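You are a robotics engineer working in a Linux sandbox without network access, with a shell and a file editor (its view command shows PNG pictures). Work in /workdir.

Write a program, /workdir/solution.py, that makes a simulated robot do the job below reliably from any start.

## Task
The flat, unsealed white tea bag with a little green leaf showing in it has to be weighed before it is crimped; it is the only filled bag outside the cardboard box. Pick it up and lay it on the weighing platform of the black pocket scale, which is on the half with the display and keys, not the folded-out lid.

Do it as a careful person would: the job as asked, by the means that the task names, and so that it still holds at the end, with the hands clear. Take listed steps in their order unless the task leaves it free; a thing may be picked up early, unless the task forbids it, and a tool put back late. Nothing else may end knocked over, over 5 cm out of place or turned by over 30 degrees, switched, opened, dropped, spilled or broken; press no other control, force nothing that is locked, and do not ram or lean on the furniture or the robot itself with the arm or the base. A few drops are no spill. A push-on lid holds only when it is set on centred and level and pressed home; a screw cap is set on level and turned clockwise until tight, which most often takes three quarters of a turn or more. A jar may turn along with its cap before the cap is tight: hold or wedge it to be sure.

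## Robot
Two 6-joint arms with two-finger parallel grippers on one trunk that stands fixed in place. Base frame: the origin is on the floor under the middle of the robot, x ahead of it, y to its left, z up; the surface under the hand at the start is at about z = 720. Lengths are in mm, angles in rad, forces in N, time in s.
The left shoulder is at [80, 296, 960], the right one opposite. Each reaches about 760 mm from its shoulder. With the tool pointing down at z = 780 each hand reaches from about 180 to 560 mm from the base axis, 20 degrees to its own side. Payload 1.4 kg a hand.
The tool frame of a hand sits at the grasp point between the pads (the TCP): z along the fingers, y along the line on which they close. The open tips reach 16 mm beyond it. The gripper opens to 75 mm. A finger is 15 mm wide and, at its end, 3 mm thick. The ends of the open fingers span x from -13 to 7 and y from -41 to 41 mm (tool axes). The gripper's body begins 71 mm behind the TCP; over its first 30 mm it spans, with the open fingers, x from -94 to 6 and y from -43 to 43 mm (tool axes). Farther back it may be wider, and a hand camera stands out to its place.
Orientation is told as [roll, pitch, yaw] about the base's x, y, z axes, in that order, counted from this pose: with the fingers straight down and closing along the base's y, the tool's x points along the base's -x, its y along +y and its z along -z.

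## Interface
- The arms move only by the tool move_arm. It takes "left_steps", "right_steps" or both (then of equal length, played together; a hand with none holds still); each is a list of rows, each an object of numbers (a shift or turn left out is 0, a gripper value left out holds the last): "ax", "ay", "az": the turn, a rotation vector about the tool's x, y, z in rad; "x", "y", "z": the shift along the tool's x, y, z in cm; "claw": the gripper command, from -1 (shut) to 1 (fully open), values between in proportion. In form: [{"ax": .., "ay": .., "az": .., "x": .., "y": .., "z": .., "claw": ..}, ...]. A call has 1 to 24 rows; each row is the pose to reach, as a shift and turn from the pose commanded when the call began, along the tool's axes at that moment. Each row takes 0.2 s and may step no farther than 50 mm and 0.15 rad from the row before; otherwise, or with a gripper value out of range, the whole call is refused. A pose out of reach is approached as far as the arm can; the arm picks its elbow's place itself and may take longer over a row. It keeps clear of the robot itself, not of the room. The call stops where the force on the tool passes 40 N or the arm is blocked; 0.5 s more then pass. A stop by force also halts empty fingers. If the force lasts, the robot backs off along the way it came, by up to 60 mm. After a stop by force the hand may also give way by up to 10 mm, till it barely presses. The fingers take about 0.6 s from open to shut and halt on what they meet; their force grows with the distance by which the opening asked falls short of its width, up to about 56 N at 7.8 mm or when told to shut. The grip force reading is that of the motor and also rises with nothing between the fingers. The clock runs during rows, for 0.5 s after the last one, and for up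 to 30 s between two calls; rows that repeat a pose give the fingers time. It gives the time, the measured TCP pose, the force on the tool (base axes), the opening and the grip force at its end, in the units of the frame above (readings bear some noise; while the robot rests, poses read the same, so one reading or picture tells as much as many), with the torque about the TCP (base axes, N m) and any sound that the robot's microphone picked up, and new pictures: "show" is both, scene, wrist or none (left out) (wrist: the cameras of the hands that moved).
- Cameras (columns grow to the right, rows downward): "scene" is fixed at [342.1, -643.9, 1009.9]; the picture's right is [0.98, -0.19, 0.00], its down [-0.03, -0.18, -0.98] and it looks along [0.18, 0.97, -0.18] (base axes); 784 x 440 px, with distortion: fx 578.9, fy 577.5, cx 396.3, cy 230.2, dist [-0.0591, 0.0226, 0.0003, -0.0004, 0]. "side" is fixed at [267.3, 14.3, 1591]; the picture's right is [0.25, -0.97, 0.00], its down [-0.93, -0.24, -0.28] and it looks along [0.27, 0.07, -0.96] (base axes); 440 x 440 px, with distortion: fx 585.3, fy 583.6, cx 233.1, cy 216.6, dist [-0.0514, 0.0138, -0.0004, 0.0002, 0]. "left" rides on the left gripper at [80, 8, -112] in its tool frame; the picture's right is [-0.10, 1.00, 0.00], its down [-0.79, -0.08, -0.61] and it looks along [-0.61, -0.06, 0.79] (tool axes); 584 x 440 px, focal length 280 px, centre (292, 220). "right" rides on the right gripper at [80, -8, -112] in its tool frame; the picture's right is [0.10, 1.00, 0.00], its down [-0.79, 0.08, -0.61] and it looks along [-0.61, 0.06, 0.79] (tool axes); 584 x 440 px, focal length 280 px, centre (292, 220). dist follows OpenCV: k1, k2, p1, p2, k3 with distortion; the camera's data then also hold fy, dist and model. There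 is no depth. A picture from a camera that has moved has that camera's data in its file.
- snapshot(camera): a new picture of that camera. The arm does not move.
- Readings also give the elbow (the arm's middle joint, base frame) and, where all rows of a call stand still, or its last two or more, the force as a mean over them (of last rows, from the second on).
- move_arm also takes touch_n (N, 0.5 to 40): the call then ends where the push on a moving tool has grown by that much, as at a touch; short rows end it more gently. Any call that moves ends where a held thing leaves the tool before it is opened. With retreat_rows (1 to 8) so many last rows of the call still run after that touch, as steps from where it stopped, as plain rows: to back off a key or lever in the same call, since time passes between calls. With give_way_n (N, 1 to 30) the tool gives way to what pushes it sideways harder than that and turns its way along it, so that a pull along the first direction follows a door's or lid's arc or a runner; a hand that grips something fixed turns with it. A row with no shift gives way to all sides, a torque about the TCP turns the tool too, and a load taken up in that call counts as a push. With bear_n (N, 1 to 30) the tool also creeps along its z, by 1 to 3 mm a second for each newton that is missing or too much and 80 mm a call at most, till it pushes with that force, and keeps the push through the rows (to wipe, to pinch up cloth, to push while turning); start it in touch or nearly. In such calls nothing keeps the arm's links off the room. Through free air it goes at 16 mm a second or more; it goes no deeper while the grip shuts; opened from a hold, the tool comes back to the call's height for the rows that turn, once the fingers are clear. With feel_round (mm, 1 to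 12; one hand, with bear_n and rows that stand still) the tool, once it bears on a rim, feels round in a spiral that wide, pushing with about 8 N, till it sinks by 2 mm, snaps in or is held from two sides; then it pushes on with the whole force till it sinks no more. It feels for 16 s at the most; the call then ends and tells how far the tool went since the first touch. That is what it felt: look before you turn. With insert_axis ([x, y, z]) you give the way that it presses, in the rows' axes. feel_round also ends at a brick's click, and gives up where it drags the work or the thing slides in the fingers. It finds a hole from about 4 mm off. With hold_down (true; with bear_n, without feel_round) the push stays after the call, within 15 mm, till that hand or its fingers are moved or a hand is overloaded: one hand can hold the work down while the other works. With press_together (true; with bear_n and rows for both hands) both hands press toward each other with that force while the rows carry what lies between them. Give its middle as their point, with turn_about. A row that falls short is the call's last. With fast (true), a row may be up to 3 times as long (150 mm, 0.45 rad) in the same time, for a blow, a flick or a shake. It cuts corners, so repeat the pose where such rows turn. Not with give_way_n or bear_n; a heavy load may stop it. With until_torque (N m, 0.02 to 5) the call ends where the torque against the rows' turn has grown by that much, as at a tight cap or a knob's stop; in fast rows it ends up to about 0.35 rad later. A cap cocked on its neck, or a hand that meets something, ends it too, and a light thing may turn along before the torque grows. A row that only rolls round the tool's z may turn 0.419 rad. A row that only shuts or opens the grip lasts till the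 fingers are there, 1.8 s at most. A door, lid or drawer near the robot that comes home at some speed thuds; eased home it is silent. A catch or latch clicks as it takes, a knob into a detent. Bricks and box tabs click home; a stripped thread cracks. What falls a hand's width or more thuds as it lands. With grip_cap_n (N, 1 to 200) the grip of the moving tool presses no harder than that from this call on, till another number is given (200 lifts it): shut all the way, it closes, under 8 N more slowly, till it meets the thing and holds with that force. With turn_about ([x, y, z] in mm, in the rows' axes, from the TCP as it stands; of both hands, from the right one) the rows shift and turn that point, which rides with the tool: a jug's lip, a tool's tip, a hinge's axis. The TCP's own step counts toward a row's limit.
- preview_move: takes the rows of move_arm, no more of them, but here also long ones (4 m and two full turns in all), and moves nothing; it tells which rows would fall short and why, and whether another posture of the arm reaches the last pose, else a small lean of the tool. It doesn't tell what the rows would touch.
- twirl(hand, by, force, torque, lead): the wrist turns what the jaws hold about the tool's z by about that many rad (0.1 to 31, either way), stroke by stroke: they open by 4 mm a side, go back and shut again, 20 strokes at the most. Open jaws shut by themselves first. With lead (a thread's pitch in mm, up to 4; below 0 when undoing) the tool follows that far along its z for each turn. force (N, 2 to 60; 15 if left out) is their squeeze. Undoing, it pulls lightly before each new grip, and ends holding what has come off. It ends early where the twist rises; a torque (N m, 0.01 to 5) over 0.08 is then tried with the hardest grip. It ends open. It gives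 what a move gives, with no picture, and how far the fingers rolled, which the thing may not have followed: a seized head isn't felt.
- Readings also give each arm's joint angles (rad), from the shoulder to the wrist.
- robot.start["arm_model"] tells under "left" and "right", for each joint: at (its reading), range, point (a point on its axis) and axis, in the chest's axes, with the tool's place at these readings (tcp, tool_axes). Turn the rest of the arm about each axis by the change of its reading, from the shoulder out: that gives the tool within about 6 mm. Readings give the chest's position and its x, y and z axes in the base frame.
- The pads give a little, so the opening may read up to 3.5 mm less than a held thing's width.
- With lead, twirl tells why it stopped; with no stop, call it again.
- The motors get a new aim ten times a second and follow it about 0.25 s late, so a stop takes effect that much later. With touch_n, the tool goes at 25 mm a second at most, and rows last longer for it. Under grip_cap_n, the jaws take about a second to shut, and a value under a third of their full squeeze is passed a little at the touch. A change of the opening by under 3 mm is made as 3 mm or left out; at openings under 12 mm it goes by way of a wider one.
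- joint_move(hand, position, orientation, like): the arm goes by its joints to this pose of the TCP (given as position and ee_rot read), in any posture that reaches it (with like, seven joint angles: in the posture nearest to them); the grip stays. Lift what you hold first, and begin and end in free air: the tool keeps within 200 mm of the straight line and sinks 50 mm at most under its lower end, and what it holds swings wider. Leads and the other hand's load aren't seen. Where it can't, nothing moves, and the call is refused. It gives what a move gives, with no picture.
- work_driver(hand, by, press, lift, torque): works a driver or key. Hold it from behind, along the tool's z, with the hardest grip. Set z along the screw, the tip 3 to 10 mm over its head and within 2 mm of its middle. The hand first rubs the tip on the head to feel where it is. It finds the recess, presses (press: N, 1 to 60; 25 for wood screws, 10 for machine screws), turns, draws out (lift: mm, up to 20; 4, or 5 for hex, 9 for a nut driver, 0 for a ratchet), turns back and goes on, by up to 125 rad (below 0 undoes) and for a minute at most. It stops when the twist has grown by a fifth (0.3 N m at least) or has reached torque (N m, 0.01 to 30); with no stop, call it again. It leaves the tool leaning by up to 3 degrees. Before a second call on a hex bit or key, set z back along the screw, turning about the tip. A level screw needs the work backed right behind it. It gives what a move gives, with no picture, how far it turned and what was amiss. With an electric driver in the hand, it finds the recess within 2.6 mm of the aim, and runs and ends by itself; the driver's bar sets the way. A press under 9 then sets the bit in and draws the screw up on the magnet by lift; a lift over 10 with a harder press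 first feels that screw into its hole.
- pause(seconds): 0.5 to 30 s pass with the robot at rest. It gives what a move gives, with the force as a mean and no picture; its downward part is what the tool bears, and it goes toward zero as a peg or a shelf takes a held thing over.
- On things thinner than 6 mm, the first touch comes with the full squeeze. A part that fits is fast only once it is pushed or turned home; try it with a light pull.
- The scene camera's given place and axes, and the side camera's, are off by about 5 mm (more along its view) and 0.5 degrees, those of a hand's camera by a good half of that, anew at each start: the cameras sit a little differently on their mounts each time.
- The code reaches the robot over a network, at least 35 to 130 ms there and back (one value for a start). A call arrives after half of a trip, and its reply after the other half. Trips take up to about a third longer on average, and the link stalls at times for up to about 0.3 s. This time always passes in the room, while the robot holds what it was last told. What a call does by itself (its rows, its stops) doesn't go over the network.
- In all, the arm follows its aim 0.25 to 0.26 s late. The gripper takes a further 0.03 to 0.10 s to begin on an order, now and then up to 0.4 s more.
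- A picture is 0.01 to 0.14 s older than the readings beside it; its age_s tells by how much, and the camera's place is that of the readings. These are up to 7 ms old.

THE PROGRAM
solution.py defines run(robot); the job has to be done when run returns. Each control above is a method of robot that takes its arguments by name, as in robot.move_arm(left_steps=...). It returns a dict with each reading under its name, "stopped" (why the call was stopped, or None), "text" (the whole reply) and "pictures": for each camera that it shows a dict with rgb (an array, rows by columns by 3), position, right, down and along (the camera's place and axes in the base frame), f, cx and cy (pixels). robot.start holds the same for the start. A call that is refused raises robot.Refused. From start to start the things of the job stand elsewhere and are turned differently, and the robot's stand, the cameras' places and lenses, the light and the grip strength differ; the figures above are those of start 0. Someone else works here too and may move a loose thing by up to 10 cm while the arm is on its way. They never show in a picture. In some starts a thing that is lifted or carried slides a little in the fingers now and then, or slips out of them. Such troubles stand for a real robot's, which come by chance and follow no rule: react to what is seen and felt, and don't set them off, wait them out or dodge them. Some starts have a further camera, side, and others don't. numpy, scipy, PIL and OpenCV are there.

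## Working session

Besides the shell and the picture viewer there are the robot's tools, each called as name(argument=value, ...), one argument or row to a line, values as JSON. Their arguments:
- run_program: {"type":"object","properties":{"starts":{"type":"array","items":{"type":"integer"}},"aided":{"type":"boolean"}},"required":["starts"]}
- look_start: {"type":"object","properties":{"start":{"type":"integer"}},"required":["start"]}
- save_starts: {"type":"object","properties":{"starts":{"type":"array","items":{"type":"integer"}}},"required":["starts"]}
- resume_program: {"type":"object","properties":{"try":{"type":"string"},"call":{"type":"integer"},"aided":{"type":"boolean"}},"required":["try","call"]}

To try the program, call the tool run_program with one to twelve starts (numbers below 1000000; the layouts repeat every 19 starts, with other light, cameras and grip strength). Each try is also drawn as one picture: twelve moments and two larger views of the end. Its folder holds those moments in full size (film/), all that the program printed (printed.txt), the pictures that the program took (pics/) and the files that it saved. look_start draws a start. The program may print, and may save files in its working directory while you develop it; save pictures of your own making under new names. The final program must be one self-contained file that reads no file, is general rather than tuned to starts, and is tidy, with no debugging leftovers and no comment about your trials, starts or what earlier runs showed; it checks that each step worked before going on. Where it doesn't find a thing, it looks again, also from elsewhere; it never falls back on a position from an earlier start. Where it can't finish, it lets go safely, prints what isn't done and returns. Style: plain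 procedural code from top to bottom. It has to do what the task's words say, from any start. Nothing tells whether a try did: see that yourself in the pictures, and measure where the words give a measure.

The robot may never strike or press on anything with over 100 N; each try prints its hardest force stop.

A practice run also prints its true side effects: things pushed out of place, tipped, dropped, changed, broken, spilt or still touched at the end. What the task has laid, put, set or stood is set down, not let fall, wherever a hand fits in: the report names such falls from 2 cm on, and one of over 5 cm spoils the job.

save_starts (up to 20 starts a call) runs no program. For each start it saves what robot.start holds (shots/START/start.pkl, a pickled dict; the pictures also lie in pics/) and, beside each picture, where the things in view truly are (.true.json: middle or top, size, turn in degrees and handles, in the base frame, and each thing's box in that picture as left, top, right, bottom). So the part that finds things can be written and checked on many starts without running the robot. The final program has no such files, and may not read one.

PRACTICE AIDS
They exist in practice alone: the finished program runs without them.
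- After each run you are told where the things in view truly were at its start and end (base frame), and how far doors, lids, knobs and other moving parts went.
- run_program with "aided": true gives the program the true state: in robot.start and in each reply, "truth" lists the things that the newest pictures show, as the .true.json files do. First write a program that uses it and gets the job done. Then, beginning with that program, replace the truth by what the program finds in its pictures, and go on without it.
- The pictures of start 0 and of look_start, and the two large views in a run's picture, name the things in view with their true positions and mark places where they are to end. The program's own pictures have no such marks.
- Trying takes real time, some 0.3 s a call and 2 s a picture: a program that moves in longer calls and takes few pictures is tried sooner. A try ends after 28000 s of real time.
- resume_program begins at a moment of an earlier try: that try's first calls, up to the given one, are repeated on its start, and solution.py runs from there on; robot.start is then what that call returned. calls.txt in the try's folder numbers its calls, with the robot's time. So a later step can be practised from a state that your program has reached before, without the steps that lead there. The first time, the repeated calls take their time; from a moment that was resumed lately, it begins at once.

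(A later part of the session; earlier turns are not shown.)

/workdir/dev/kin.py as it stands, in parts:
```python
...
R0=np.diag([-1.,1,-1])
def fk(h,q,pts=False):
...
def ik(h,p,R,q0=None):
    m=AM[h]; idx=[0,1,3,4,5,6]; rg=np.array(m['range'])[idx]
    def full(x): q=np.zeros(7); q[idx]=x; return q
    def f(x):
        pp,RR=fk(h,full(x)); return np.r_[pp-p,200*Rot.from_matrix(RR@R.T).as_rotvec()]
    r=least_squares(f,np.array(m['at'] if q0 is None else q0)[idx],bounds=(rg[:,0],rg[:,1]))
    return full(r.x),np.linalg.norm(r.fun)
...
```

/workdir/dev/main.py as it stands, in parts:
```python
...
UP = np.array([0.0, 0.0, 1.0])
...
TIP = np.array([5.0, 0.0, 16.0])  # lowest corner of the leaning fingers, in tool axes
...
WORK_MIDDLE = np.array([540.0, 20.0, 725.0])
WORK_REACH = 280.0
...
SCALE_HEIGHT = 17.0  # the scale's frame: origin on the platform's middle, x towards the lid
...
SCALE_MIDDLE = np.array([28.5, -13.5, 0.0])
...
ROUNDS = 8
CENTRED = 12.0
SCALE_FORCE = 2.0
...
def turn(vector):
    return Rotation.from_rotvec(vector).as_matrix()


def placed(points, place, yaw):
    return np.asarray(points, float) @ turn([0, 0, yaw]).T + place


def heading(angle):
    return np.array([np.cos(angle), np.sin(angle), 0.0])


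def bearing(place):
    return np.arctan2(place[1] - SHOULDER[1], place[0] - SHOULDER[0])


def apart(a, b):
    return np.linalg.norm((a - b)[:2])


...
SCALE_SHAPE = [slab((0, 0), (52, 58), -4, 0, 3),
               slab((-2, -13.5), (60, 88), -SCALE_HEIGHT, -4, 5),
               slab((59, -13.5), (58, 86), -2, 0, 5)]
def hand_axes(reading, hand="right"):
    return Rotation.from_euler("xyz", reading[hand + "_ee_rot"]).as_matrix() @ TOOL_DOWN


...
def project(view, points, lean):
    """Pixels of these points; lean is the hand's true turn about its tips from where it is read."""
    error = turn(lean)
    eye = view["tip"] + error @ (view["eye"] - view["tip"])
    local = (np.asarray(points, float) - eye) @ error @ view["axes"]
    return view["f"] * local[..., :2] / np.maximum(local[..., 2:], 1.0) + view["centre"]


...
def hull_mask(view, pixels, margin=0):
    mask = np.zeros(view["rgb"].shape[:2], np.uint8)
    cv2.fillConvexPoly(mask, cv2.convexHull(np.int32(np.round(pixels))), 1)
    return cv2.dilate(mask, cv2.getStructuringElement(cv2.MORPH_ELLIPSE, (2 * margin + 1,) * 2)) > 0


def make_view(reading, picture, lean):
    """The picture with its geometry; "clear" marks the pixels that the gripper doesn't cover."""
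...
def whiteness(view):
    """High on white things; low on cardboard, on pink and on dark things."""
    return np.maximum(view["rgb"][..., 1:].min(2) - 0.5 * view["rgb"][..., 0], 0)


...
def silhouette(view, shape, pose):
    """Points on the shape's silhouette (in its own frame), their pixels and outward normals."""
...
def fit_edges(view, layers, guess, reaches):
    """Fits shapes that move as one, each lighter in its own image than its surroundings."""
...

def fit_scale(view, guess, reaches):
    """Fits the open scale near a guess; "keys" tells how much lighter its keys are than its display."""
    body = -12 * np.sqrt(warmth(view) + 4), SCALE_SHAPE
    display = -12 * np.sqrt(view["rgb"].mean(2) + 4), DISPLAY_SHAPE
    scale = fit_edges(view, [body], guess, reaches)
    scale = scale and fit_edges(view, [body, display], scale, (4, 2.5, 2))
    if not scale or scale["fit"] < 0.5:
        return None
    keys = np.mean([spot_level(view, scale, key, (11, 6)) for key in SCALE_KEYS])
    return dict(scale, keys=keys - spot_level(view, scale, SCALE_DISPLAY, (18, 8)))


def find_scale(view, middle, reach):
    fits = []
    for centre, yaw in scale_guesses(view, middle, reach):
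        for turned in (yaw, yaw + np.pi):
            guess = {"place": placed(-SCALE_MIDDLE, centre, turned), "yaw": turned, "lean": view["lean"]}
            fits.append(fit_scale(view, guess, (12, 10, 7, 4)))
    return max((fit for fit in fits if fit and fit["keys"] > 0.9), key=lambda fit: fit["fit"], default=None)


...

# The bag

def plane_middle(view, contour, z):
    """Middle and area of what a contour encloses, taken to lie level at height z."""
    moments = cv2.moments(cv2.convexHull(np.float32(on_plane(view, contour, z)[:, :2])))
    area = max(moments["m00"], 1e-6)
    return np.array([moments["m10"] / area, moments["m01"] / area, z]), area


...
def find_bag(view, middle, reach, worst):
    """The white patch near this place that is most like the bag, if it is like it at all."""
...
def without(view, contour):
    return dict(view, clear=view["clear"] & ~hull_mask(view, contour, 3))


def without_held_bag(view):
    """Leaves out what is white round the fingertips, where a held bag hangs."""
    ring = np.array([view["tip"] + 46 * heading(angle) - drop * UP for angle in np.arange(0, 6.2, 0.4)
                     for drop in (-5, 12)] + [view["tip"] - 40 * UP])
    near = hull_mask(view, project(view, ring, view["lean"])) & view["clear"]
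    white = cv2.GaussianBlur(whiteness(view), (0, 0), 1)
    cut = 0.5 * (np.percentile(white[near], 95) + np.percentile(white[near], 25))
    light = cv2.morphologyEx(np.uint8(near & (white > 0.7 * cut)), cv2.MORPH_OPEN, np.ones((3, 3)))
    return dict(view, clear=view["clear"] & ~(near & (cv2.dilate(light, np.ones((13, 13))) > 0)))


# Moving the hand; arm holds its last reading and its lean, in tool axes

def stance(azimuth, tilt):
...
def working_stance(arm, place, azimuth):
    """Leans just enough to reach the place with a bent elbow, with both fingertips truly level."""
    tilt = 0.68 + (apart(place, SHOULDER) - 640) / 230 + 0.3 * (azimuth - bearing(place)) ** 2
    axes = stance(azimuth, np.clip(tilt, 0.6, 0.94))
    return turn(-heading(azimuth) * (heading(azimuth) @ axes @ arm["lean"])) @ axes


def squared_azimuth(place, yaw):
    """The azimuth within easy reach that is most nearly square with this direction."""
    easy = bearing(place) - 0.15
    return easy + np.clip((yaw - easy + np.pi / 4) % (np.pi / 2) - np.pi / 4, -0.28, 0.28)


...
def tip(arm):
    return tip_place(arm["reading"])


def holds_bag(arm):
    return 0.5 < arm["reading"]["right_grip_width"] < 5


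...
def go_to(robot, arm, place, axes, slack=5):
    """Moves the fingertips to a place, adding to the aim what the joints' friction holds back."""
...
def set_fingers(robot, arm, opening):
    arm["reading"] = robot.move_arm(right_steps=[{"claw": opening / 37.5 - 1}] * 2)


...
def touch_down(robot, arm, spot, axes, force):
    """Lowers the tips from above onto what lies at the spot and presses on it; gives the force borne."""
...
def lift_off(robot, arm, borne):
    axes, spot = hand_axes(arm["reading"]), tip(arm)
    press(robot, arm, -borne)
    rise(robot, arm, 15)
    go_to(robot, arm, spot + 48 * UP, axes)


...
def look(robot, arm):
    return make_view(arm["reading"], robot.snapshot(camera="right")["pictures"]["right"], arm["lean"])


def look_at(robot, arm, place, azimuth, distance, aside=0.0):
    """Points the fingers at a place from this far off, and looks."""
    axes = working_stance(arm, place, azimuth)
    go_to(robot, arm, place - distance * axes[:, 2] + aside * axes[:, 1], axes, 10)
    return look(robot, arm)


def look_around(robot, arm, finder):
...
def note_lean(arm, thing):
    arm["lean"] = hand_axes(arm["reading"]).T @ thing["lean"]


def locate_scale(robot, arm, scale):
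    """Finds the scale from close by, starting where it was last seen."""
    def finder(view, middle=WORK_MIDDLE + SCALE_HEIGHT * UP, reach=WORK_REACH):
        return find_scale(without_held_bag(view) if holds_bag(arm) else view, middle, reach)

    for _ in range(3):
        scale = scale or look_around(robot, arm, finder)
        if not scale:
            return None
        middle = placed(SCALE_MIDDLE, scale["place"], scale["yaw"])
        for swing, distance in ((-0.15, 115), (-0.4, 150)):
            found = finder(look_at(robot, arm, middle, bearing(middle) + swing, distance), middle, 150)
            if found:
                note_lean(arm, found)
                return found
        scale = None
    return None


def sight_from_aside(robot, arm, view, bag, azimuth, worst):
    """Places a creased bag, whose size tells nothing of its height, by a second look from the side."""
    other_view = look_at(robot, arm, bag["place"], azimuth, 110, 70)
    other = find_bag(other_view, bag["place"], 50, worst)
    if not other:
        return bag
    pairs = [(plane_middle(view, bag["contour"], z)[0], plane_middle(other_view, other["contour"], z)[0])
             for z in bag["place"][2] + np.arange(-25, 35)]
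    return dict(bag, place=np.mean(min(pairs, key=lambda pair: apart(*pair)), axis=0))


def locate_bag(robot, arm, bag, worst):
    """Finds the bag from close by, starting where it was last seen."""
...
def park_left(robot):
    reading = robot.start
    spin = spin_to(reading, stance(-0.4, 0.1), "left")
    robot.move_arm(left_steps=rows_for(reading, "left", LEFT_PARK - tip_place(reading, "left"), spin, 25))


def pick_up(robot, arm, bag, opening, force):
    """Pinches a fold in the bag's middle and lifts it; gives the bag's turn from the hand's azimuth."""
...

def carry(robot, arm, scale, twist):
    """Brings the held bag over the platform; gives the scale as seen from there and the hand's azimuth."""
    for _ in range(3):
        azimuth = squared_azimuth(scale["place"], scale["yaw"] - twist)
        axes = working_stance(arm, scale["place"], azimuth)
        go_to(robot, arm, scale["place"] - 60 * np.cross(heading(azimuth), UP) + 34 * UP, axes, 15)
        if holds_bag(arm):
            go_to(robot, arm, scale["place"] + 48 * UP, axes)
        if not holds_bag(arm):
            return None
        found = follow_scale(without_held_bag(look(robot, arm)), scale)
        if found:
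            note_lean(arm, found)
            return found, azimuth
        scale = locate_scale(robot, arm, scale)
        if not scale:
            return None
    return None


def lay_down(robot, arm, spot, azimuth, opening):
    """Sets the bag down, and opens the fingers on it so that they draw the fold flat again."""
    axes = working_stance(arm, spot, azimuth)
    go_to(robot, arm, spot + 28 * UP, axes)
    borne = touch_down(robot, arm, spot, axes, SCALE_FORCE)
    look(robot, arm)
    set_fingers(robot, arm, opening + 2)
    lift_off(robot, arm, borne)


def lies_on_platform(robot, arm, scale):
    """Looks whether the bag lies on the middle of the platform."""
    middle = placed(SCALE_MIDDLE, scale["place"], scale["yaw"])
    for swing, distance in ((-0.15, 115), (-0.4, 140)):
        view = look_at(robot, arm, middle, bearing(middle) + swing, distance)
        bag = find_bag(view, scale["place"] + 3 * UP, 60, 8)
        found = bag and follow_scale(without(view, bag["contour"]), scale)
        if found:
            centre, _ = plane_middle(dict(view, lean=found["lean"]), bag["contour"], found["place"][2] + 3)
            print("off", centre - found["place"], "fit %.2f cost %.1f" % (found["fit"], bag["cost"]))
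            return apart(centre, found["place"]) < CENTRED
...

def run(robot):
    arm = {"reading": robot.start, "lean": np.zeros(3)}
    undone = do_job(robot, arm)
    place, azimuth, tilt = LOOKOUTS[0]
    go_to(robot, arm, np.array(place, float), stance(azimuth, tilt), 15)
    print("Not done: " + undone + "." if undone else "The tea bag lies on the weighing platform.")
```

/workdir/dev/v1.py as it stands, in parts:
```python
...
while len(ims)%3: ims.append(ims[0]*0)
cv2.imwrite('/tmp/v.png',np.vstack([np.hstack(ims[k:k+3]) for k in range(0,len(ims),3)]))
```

```bash
cd /workdir && cat > dev/e1.py <<'EOF'
# true hand error per frame, as joint offsets
import sys,pickle,numpy as np,cv2
sys.path.insert(0,'dev')
from main import *
import kin
np.set_printoptions(precision=1,suppress=True,linewidth=200,sign=' ')
def th(r,n): return next((t for t in r.get('truth') or [] if t['name']==n),None)
def best_fit(v,kind,place,yaw,err):
    out=[]
    for dx in (0,-14,14):
        for dy in (0,-14,14):
            g={'place':place+err+[dx,dy,0],'yaw':yaw,'lean':v['lean']}
            f=fit_scale(v,g,(10,7,4))
            if f: 
                f=fit_scale(v,f,(4,3)) 
            if f: out.append(f)
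    return max(out,key=lambda f:f['fit'],default=None)
for d in sys.argv[1:]:
    L=pickle.load(open(d+'/log.pkl','rb')); err=np.zeros(3); print(d)
    for i,(tag,r) in enumerate(L):
        if r.get('call')!='snapshot': continue
        v=make_view(r,r['pictures']['right'],r['lean'])
        if 0.5<r['right_grip_width']<5: v=without_held_bag(v)
        if 'locate_bag' in tag:
            t=th(r,'unsealed tea bag'); c=np.array(t['own_corners']); P=np.array(t['centre'])+[0,0,1]; e=c[0]+c[1]-c[2]-c[3]; yaw=np.arctan2(e[1],e[0])
            f=find_bag(v,P,100,3)
            if not f or not f['flat']: continue
            dy=(f['yaw']-yaw+np.pi/2)%np.pi-np.pi/2
        else:
            t=th(r,'scale platform'); P=np.array(t['top']); yaw=np.radians(t['yaw'])
            f=best_fit(v,'scale',P,yaw,err)
            if not f: print(i,'none'); continue
            dy=(f['yaw']-yaw+np.pi)%(2*np.pi)-np.pi
        err=f['place']-P
        Rz=turn([0,0,-dy]); tipt=P+Rz@(v['tip']-f['place']); Rt=Rz@turn(f['lean'])
        q=np.array(r['right_joint angles']); p0,R0=kin.fk('right',q)
        tcp=tipt-Rt@hand_axes(r)@TIP
        q1,res=kin.ik('right',p0+tcp-np.array(r['right_position']),Rt@R0,q)
        ix=[0,1,3,4,5,6]
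        print('%2d %-12s'%(i,tag.split('<')[-2][:12]),'fit %.2f'%f.get('fit',0),'q',np.round(np.degrees(q[ix])).astype(int),'tiperr',tipt-v['tip'],'lean(tool)',np.degrees(hand_axes(r).T@Rotation.from_matrix(Rt).as_rotvec()),'dq',np.degrees(q1-q)[ix])
EOF
python dev/e1.py runs/009_start4 runs/009_start1 runs/009_start3 runs/009_start5
```

```text
runs/009_start4
4 none
 6 locate_scale fit 0.54 q [ 24  45  75  23  97   8] tiperr [29.4  5.4 -8.9] lean(tool) [-2.6  1.4  1. ] dq [ -1.9   9.  -14.8   6.7  -3.9  -0.4]
 8 locate_bag   fit 1.00 q [ 36  39  73  47  96  15] tiperr [ -8.1 -26.4   4.3] lean(tool) [ 3.7  4.6  1.4] dq [-1.4  0.3 -2.1  7.1  1.9  0.7]
11 locate_bag   fit 1.00 q [  53   50   73   23  110   26] tiperr [ -2.3 -28.2 -10.6] lean(tool) [ 4.2  3.9 -0.7] dq [-1.1  0.3  0.3  4.7  1.5  0.3]
13 locate_bag   fit 1.00 q [  49   56   69   19  105   25] tiperr [ -3.9 -26.2 -11.9] lean(tool) [ 4.3  4.2 -0.6] dq [-0.9  0.7 -0.7  5.6  1.7  0.2]
28 carry        fit 0.96 q [17 71 37 32 81 -5] tiperr [-12.  -12.6 -16.5] lean(tool) [ 0.3  4.   3.1] dq [-0.9  1.2 -0.7  3.6  0.   1.7]
30 carry        fit 1.00 q [ 20  45  74  27  91   9] tiperr [  4.  -12.9  -7.4] lean(tool) [ 0.3  3.3  2.2] dq [-1.8  3.5 -5.8  5.6 -1.2  0.7]
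33 carry        fit 0.99 q [17 67 43 36 82 -6] tiperr [ -8.4 -10.3 -13. ] lean(tool) [ 1.4  4.2  2.4] dq [-0.4  3.3 -5.1  6.   1.5  1.5]
36 carry        fit 0.98 q [ 19  37  88  21  92   9] tiperr [  2.  -11.  -13.2] lean(tool) [ 2.2  7.4  1.7] dq [ -1.2   7.  -11.7  12.4   0.4   0.9]
42 carry        fit 0.97 q [17 69 38 39 82 -6] tiperr [-11.1 -10.7 -14.8] lean(tool) [ 1.7  4.2  2.3] dq [-0.2  2.2 -2.6  4.5  1.9  1.6]
45 carry        fit 0.96 q [ 20  37  86  23  92  10] tiperr [  1.1 -13.3 -13. ] lean(tool) [ 1.1  6.3  2. ] dq [-1.8  5.5 -8.7  9.6 -0.9  0.6]
runs/009_start1
 4 locate_scale fit 0.79 q [ 36  37  73  49  96  16] tiperr [-9.9  2.8  0.2] lean(tool) [ 1.5 -0.8  0.6] dq [ 1.7 -1.9  3.1 -1.4  2.3  2.1]
 7 locate_scale fit 0.83 q [ 27  46  81  10  98   8] tiperr [-2.7  3.8 -4.7] lean(tool) [ 1.7 -1.5  0.1] dq [ 1.3 -0.2  2.4 -3.2  2.8  0.8]
 9 locate_bag   fit 1.00 q [ 36  39  73  48  96  15] tiperr [-6.7 -6.6  9.5] lean(tool) [ 2.2 -0.1  0.1] dq [ 0.7 -2.1  1.3  1.3  2.3  0.8]
12 locate_bag   fit 1.00 q [  54   50   79   11  111   25] tiperr [-6.4 -4.  -0.4] lean(tool) [ 1.9  0.1 -0.9] dq [ 1.  -0.5  0.7  1.   2.3  0.3]
14 locate_bag   fit 1.00 q [  52   59   69   12  109   24] tiperr [-7.5 -3.  -1. ] lean(tool) [ 1.5  0.2 -1. ] dq [ 1.  -0.6  1.1  0.7  1.9  0.1]
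30 carry        fit 0.65 q [ 24  67  43  35  97  14] tiperr [-0.7  1.5 -4.6] lean(tool) [ 1.  -1.4  0.2] dq [ 0.6 -1.4  4.4 -4.   1.7  0.6]
37 lay_down     fit 0.77 q [ 24  71  46  29  98  13] tiperr [ 1.2 -0.6 -1.9] lean(tool) [ 1.2 -1.6  0. ] dq [ 0.4 -1.1  3.2 -3.3  1.8  0.2]
44 lies_on_plat fit 0.70 q [ 26  45  79  17  96   9] tiperr [-2.6  1.2 -4.4] lean(tool) [ 2.  -1.3  0.4] dq [ 1.1 -0.6  2.7 -3.   2.9  1. ]
runs/009_start3
 4 locate_scale fit 0.89 q [ 36  37  73  49  96  15] tiperr [-7.9  6.4  4.4] lean(tool) [-0.7 -2.4  2. ] dq [ 1.1 -3.4  5.1 -4.   0.5  2.8]
 6 locate_scale fit 0.88 q [ 24  46  74  26  96   9] tiperr [-6.3  3.5  7.7] lean(tool) [-1.1 -2.2  1.6] dq [ 0.3 -3.6  5.5 -4.2 -0.6  1.6]
 8 locate_bag   fit 1.00 q [ 36  39  75  46  96  15] tiperr [-12.6  -2.8  14.1] lean(tool) [ 0.3 -2.5  1.6] dq [ 0.9 -5.8  6.6 -3.1  1.3  2.2]
11 locate_bag   fit 1.00 q [  55   52   76   13  113   24] tiperr [-17.6   0.7   6.7] lean(tool) [-0.4 -1.9  1.7] dq [ 1.8 -3.8  6.7 -4.3  1.7  2.4]
13 locate_bag   fit 1.00 q [  52   62   65   13  113   23] tiperr [-18.2   1.5   5.7] lean(tool) [-0.5 -1.9  1.4] dq [ 1.7 -4.3  8.2 -5.5  1.4  2. ]
31 carry        fit 0.93 q [  27   70   43   28  108   19] tiperr [-9.3  2.6  5.3] lean(tool) [-1.5 -2.1  2.5] dq [ 0.3 -6.6 13.2 -9.1 -0.5  2. ]
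39 lay_down     fit 0.62 q [  27   76   41   24  110   19] tiperr [-5.8 -0.   4.7] lean(tool) [-0.2 -1.7  2.6] dq [ 0.2 -5.  10.  -6.8  0.5  2.2]
46 lies_on_plat fit 0.76 q [  25   47   73   27  100    9] tiperr [-5.9  4.6  7.2] lean(tool) [-0.9 -1.8  1.9] dq [ 0.4 -3.1  4.6 -3.4 -0.3  1.9]
runs/009_start5
 4 locate_scale fit 0.99 q [ 36  38  73  49  96  16] tiperr [-8.3  5.5  1.5] lean(tool) [-0.  -2.4  0.1] dq [ 1.5 -3.3  5.5 -4.4  1.2  1.2]
 6 locate_scale fit 0.91 q [ 25  45  83   6  98   8] tiperr [-10.5   3.3   8.6] lean(tool) [-0.8 -2.4 -0.1] dq [ 0.8 -3.7  6.2 -5.   0.1  0.1]
 8 locate_bag   fit 1.00 q [ 36  39  74  47  96  15] tiperr [-14.9  -4.3  17.4] lean(tool) [ 0.8 -2.5  0.5] dq [ 1.2 -6.4  6.8 -2.5  1.8  1.4]
11 locate_bag   fit 1.00 q [  54   52   78   10  113   25] tiperr [-20.3   0.3   8. ] lean(tool) [ 0.4 -1.8  0.1] dq [ 2.4 -3.7  5.9 -3.   2.6  1.4]
13 locate_bag   fit 1.00 q [  52   62   66   10  112   23] tiperr [-19.3   0.8   7.5] lean(tool) [ 0.  -1.7 -0.1] dq [ 2.  -4.2  7.5 -4.4  2.1  0.9]
32 carry        fit 0.85 q [  28   72   44   22  111   21] tiperr [-8.7  5.2  4.9] lean(tool) [-1.7 -2.4  0.1] dq [ 0.7 -5.7 11.9 -9.1 -0.2 -0.4]
38 lay_down     fit 0.89 q [  28   77   41   21  111   21] tiperr [-5.9  2.   5.6] lean(tool) [-1.3 -3.   0.5] dq [  0.5  -6.1  13.1 -10.4   0.1  -0.4]
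45 lies_on_plat fit 0.86 q [  25   47   82    7  100    8] tiperr [-9.9  4.4  7.1] lean(tool) [-0.3 -2.4 -0.3] dq [ 1.1 -3.4  6.  -5.   0.8  0.1]
```

```bash
cd /workdir && python - <<'EOF'
s=open('dev/main.py').read()
old=s[s.index("def find_scale(view, middle, reach):"):s.index("# The bag\n")]
new='''def scale_middle(scale):
    return placed(SCALE_MIDDLE, scale["place"], scale["yaw"])


def is_scale(fit, known):
    """The keys tell the platform from the lid; where they are hidden, the scale must stand as it stood."""
    if not fit or not np.isnan(fit["keys"]):
        return bool(fit) and fit["keys"] > 0.9
    return bool(known) and apart(fit["place"], known["place"]) < 30 and np.cos(fit["yaw"] - known["yaw"]) > 0.99


def best_scale(view, guesses, known):
    fits = [fit_scale(view, {"place": place, "yaw": yaw, "lean": view["lean"]}) for place, yaw in guesses]
    return max((fit for fit in fits if is_scale(fit, known)), key=lambda fit: fit["fit"], default=None)


def guesses_round(scale, spread):
    shifts = [np.zeros(3)] + [spread * heading(angle) for angle in np.arange(6) * np.pi / 3]
    return [(scale["place"] + shift, scale["yaw"]) for shift in shifts]


def find_scale(view, known):
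    """Searches round where the scale was last seen, or else the whole work place."""
    middle, reach = (scale_middle(known), 150) if known else (WORK_MIDDLE + SCALE_HEIGHT * UP, WORK_REACH)
    guesses = [(placed(-SCALE_MIDDLE, centre, turned), turned)
               for centre, yaw in scale_guesses(view, middle, reach) for turned in (yaw, yaw + np.pi)]
    rough = best_scale(view, guesses + (guesses_round(known, 15) if known else []), known)
    scale = rough and best_scale(view, guesses_round(rough, 6), known)
    return scale if scale and scale["fit"] > 0.6 else None


'''
s=s.replace(old,new)
s=s.replace('def fit_scale(view, guess, reaches):','def fit_scale(view, guess):').replace('scale = fit_edges(view, [body], guess, reaches)','scale = fit_edges(view, [body], guess, (12, 10, 7, 4))')
old=s[s.index("def without_held_bag(view):"):s.index("# Moving the hand; arm holds")]
new='''def without_held_bag(view):
    """Leaves out the large white patches round the fingertips, where a held bag hangs."""
    ring = [view["tip"] + 48 * heading(angle) - drop * UP for angle in np.arange(0, 6.2, 0.4) for drop in (-5, 20)]
    near = hull_mask(view, project(view, ring, view["lean"])) & view["clear"]
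    white = cv2.GaussianBlur(whiteness(view), (0, 0), 1)
    cut = 0.35 * np.sum(np.percentile(white[near], [25, 95]))
    light = cv2.morphologyEx(np.uint8(near & (white > cut)), cv2.MORPH_OPEN, np.ones((3, 3)))
    _, labels, sizes, _ = cv2.connectedComponentsWithStats(light)
    large = light * (sizes[labels, cv2.CC_STAT_AREA] > 700)
    return dict(view, clear=view["clear"] & (cv2.dilate(large, np.ones((11, 11))) == 0))


'''
s=s.replace(old,new)
open('dev/main.py','w').write(s)
EOF
cat > dev/t2.py <<'EOF'
import sys,pickle,numpy as np,cv2,time
sys.path.insert(0,'dev')
from main import *
np.set_printoptions(precision=1,suppress=True,linewidth=200)
def th(r,n): return next((t for t in r.get('truth') or [] if t['name']==n),None)
ims=[]
for d in sys.argv[1:]:
  L=pickle.load(open(d+'/log.pkl','rb')); scale=None; print(d)
  for i,(tag,r) in enumerate(L):
    if r.get('call')!='snapshot' or 'locate_bag' in tag: continue
    v=make_view(r,r['pictures']['right'],r['lean'])
    if 0.5<r['right_grip_width']<5: v=without_held_bag(v)
    if 'lies_on' in tag:
        b=find_bag(v,scale['place']+3*UP,60,8)
        if b: v=without(v,b['contour'])
    t0=time.time(); found=find_scale(v,scale); dt=time.time()-t0
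    t=th(r,'scale platform')
    im=np.uint8(v['rgb'][...,::-1]).copy(); im[~v['clear']]=(im[~v['clear']]*0.6+[60,0,0]).astype(np.uint8)
    if found:
        scale=found
        _,px,_=silhouette(v,SCALE_SHAPE,np.r_[found['place'],found['yaw'],found['lean'][:2]])
        for p in px: cv2.circle(im,tuple(np.int32(np.round(p))),0,(0,255,0),1)
    print(' ',i,tag.split('<')[-2][:12],'%.1fs'%dt,found and '%s yaw %.1f lean %s fit %.2f keys %.2f'%(found['place']-(t['top'] if t else 0),(np.degrees(found['yaw'])-(t['yaw'] if t else 0)+180)%360-180,np.degrees(hand_axes(r).T@found['lean']),found['fit'],found['keys']))
    im=im[::-1,::-1][190:,140:490].copy(); cv2.putText(im,d[-3:]+' '+str(i),(5,20),0,0.6,(0,255,255),1); ims.append(im)
ims=ims[:30]
while len(ims)%5: ims.append(ims[0]*0)
cv2.imwrite('/tmp/v.png',np.vstack([np.hstack(ims[k:k+5]) for k in range(0,len(ims),5)]))
EOF
python dev/t2.py runs/009_start4 runs/009_start1 runs/009_start3 runs/009_start5
```

```text
runs/009_start4
  4 locate_scale 1.0s [18.2 38.8  7.2] yaw -0.6 lean [-0.9  1.1  0.4] fit 0.78 keys 1.96
  6 locate_scale 1.7s [ 3.  15.3 14.2] yaw 1.2 lean [-0.4  4.6  0.2] fit 0.99 keys 1.96
  28 carry 2.7s [12.3 12.4 16.4] yaw 2.5 lean [-0.9  4.3  1. ] fit 0.96 keys 2.01
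  30 carry 1.7s [-4.7 15.8  7.5] yaw 2.4 lean [-0.8  3.4  0.1] fit 1.00 keys 1.92
  33 carry 2.2s [ 7.6  9.1 12.9] yaw 3.0 lean [ 1.3  4.4 -1.2] fit 0.97 keys 2.09
  36 carry 1.6s [-1.2 18.  13.8] yaw 2.4 lean [-0.1  6.  -0.1] fit 0.99 keys 1.93
  42 carry 2.3s [10.9 12.  14.8] yaw 3.1 lean [ 0.2  4.4 -0.4] fit 0.98 keys 2.11
  45 carry 1.6s [-2.8 17.1 12.4] yaw 2.4 lean [ 0.3  7.  -0.3] fit 0.94 keys 1.93
runs/009_start1
  4 locate_scale 1.1s [10.5  1.9 -0.8] yaw 0.9 lean [ 0.8 -0.9 -0.3] fit 0.78 keys 1.98
  7 locate_scale 1.9s [ 2.8 -2.7  4.7] yaw 1.2 lean [ 0.8 -1.5 -0.8] fit 0.83 keys 2.15
  30 carry 2.3s [ 0.7 -1.6  4.5] yaw 1.0 lean [ 0.4 -1.3 -0.6] fit 0.64 keys 2.07
  37 lay_down 2.0s [-1.1  0.6  1.8] yaw 1.0 lean [ 0.7 -1.6 -0.8] fit 0.77 keys nan
  44 lies_on_plat 1.7s [ 5.7 -2.   1.1] yaw 2.6 lean [ 2.2 -0.8 -2. ] fit 0.72 keys nan
runs/009_start3
  4 locate_scale 1.1s [ 8.3 -1.3 -5.3] yaw 1.9 lean [-1.1 -2.   0.4] fit 0.91 keys 2.11
  6 locate_scale 1.9s [ 5.9 -2.7 -8. ] yaw 0.7 lean [-1.4 -2.1  1. ] fit 0.89 keys 2.14
  31 carry 2.6s [ 9.3 -2.5 -5.3] yaw 1.1 lean [-2.3 -2.2  1.7] fit 0.93 keys 2.10
  39 lay_down 2.3s [ 5.6 -0.  -4.7] yaw 2.1 lean [-1.6 -1.8  1.1] fit 0.66 keys 2.09
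  46 lies_on_plat 1.8s [ 5.1 -3.5 -7.4] yaw 1.0 lean [-1.4 -1.6  1.1] fit 0.82 keys 2.13
runs/009_start5
  4 locate_scale 1.1s [ 8.5 -5.9 -3.5] yaw 0.2 lean [ 0.1 -2.  -0.1] fit 0.99 keys 2.02
  6 locate_scale 1.9s [11.1 -3.8 -9.1] yaw -0.6 lean [-0.3 -2.3  0.3] fit 0.91 keys 1.99
  32 carry 2.1s [ 8.7 -5.2 -4.9] yaw -1.1 lean [-0.8 -2.4  0.9] fit 0.90 keys 2.19
  38 lay_down 1.8s [ 5.9 -2.  -5.6] yaw -0.6 lean [-0.8 -2.9  0.9] fit 0.90 keys nan
  45 lies_on_plat 1.9s [ 9.5 -5.4 -6.1] yaw -0.5 lean [ 0.2 -2.6 -0.1] fit 0.91 keys 1.90
```

View /tmp/v.png

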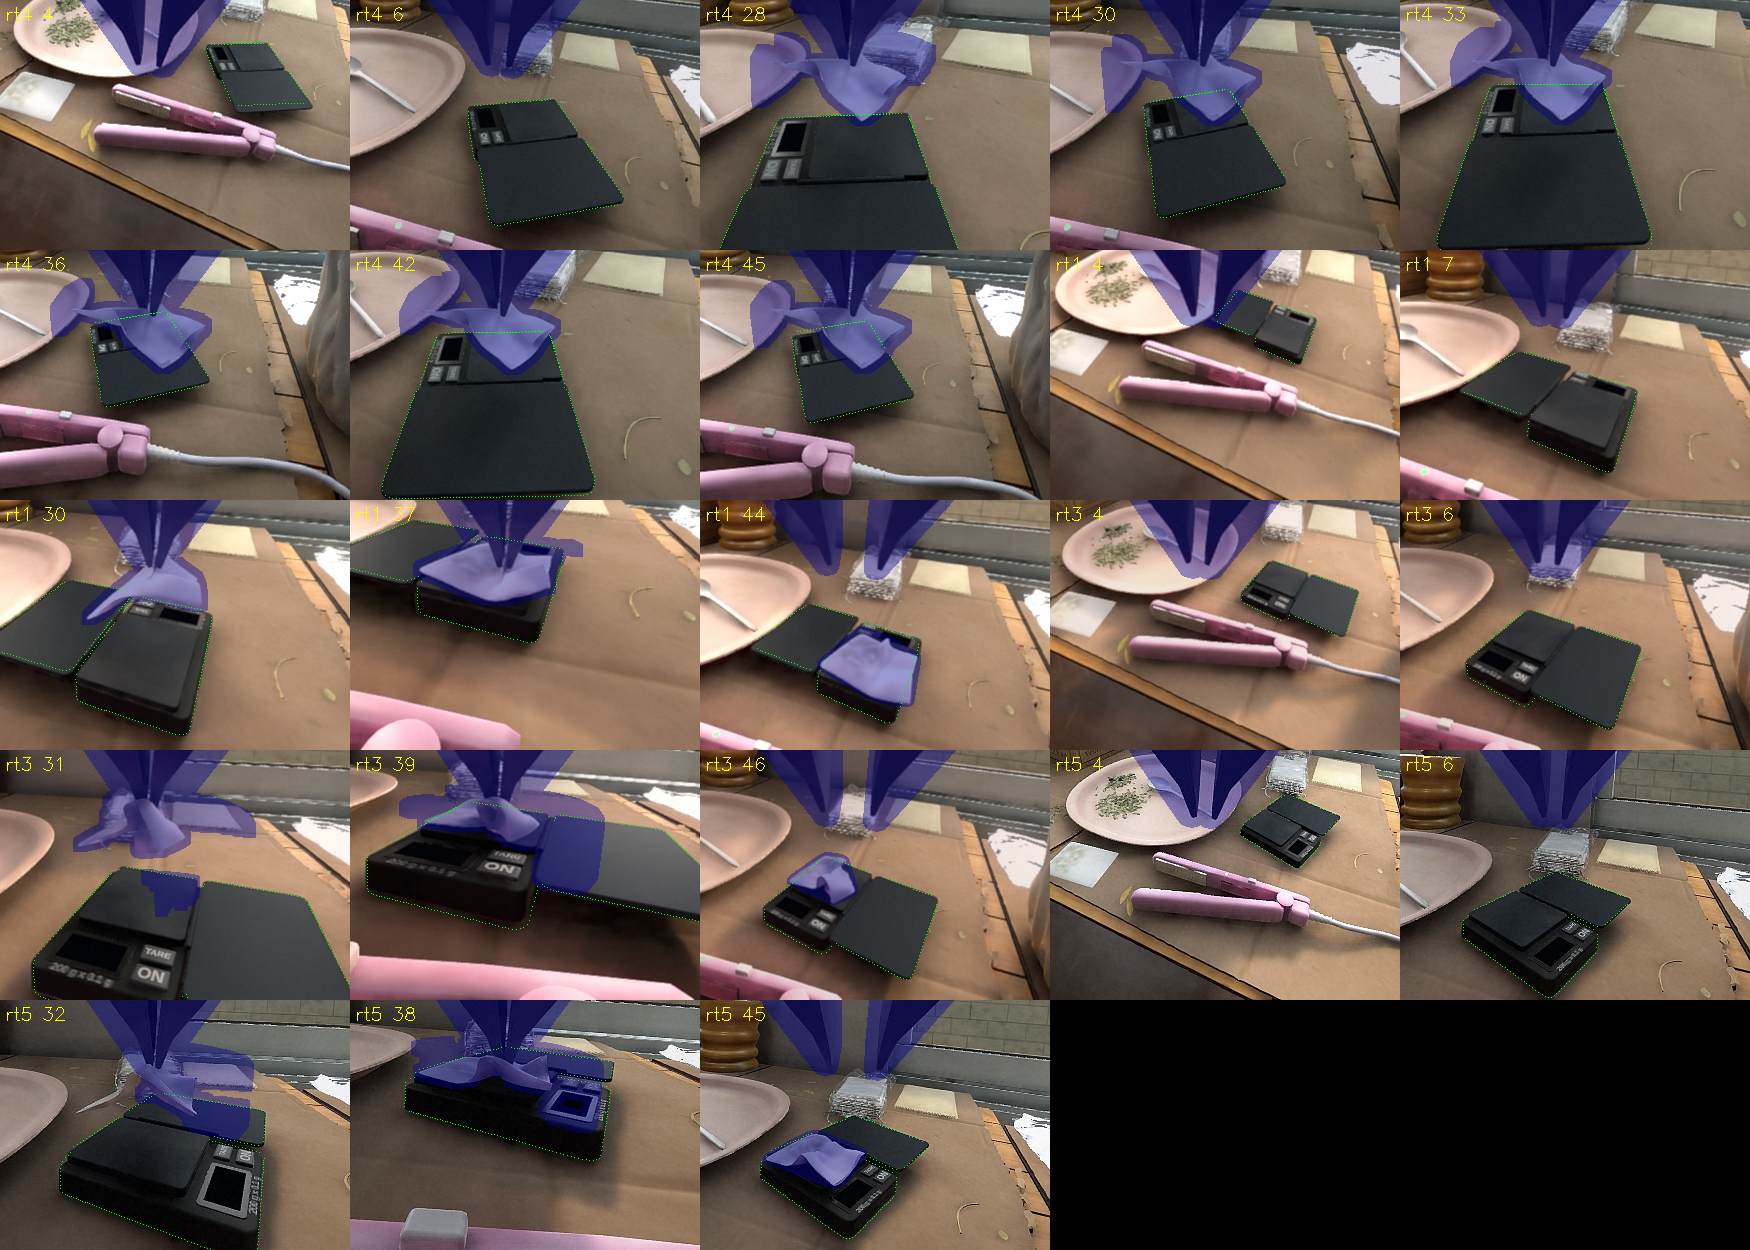

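```bash
cd /workdir && python - <<'EOF'
s=open('dev/main.py').read()
s=s.replace('return scale if scale and scale["fit"] > 0.6 else None','return scale if scale and scale["fit"] > 0.55 else None')
old=s[s.index("def locate_scale(robot, arm, scale):"):s.index("def sight_from_aside(")]
new='''def scale_in_view(arm, view, known):
    scale = find_scale(without_held_bag(view) if holds_bag(arm) else view, known)
    if scale and known:
        note_lean(arm, scale)
    return scale


def locate_scale(robot, arm, scale):
    """Finds the scale from close by, starting where it was last seen."""
    for _ in range(3):
        scale = scale or look_around(robot, arm, lambda view: scale_in_view(arm, view, None))
        if not scale:
            return None
        middle = scale_middle(scale)
        for swing, above in ((-0.15, 10), (-0.4, 55)):
            view = look_at(robot, arm, middle + above * UP, bearing(middle) + swing, 115)
            found = scale_in_view(arm, view, scale)
            if found:
                return found
        scale = None
    return None


'''
s=s.replace(old,new)
old=s[s.index("def carry(robot, arm, scale, twist):"):s.index("def run(robot):")]
new='''def carry(robot, arm, scale, twist):
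    """Brings the held bag over the platform; gives the scale as seen from there and the hand's azimuth."""
    for _ in range(5):
        azimuth = squared_azimuth(scale["place"], scale["yaw"] - twist)
        go_to(robot, arm, scale["place"] + 48 * UP, working_stance(arm, scale["place"], azimuth), 10)
        if not holds_bag(arm):
            return None
        found = scale_in_view(arm, look(robot, arm), scale)
        if found and apart(found["place"], tip(arm)) < 25:
            return found, azimuth
        scale = found or locate_scale(robot, arm, scale)
        if not scale or not holds_bag(arm):
            return None
    return None


def lay_down(robot, arm, spot, azimuth, opening):
    """Sets the bag down, and opens the fingers on it so that they draw the fold flat again."""
    axes = working_stance(arm, spot, azimuth)
    go_to(robot, arm, spot + 28 * UP, axes)
    borne = touch_down(robot, arm, spot, axes, SCALE_FORCE)
    look(robot, arm)
    set_fingers(robot, arm, opening + 2)
    lift_off(robot, arm, borne)


def lies_on_platform(robot, arm, scale):
    """Looks whether the bag lies on the middle of the platform."""
    middle = scale_middle(scale)
    for swing, distance in ((-0.15, 115), (-0.4, 140)):
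        view = look_at(robot, arm, middle, bearing(middle) + swing, distance)
        bag = find_bag(view, scale["place"] + 3 * UP, 60, 8)
        found = bag and find_scale(without(view, bag["contour"]), scale)
        if found:
            centre, _ = plane_middle(dict(view, lean=found["lean"]), bag["contour"], found["place"][2] + 3)
            print("off", centre - found["place"], "fit %.2f cost %.1f" % (found["fit"], bag["cost"]))
            return apart(centre, found["place"]) < CENTRED
    return False


def do_job(robot, arm):
    """Gives None when the bag lies on the platform, else what isn't done."""
    park_left(robot)
    set_fingers(robot, arm, 8)
    scale = locate_scale(robot, arm, None)
    if not scale:
        return "the scale was not found, so the bag was left where it lay"
    bag, misses = None, 0
    for attempt in range(ROUNDS):
        bag = locate_bag(robot, arm, bag, 3 if attempt else -8)
        if not bag:
            return "the tea bag was not found, and is not known to lie on the scale"
        opening, force = min(14 + 3 * misses, 33), min(8 + 0.5 * misses, 10)
        twist = pick_up(robot, arm, bag, opening, force)
        print("pinch", opening, bag["place"], "flat", bag["flat"], "cost %.1f" % bag["cost"], arm["reading"]["right_grip_width"])
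        if twist is None:
            misses += 1
            continue
        over = carry(robot, arm, scale, twist)
        if over:
            scale, azimuth = over
            lay_down(robot, arm, scale["place"], azimuth, opening)
            if lies_on_platform(robot, arm, scale):
                return None
            bag = dict(bag, place=scale["place"])
        elif holds_bag(arm):
            azimuth = bag["yaw"] - twist
            go_to(robot, arm, bag["place"] + 60 * UP, working_stance(arm, bag["place"], azimuth), 15)
            lay_down(robot, arm, bag["place"], azimuth, opening)
            return "the scale was lost from sight, so the bag was laid back"
        else:
            print("slip", tip(arm))
            bag = dict(bag, place=np.r_[tip(arm)[:2], bag["place"][2]])
    return "the tea bag does not lie on the middle of the platform"


'''
s=s.replace(old,new)
open('dev/main.py','w').write(s)
EOF
cat dev/main.py dev/dbg.py > solution.py; python -c "import solution"
```

```text
(no output)
```

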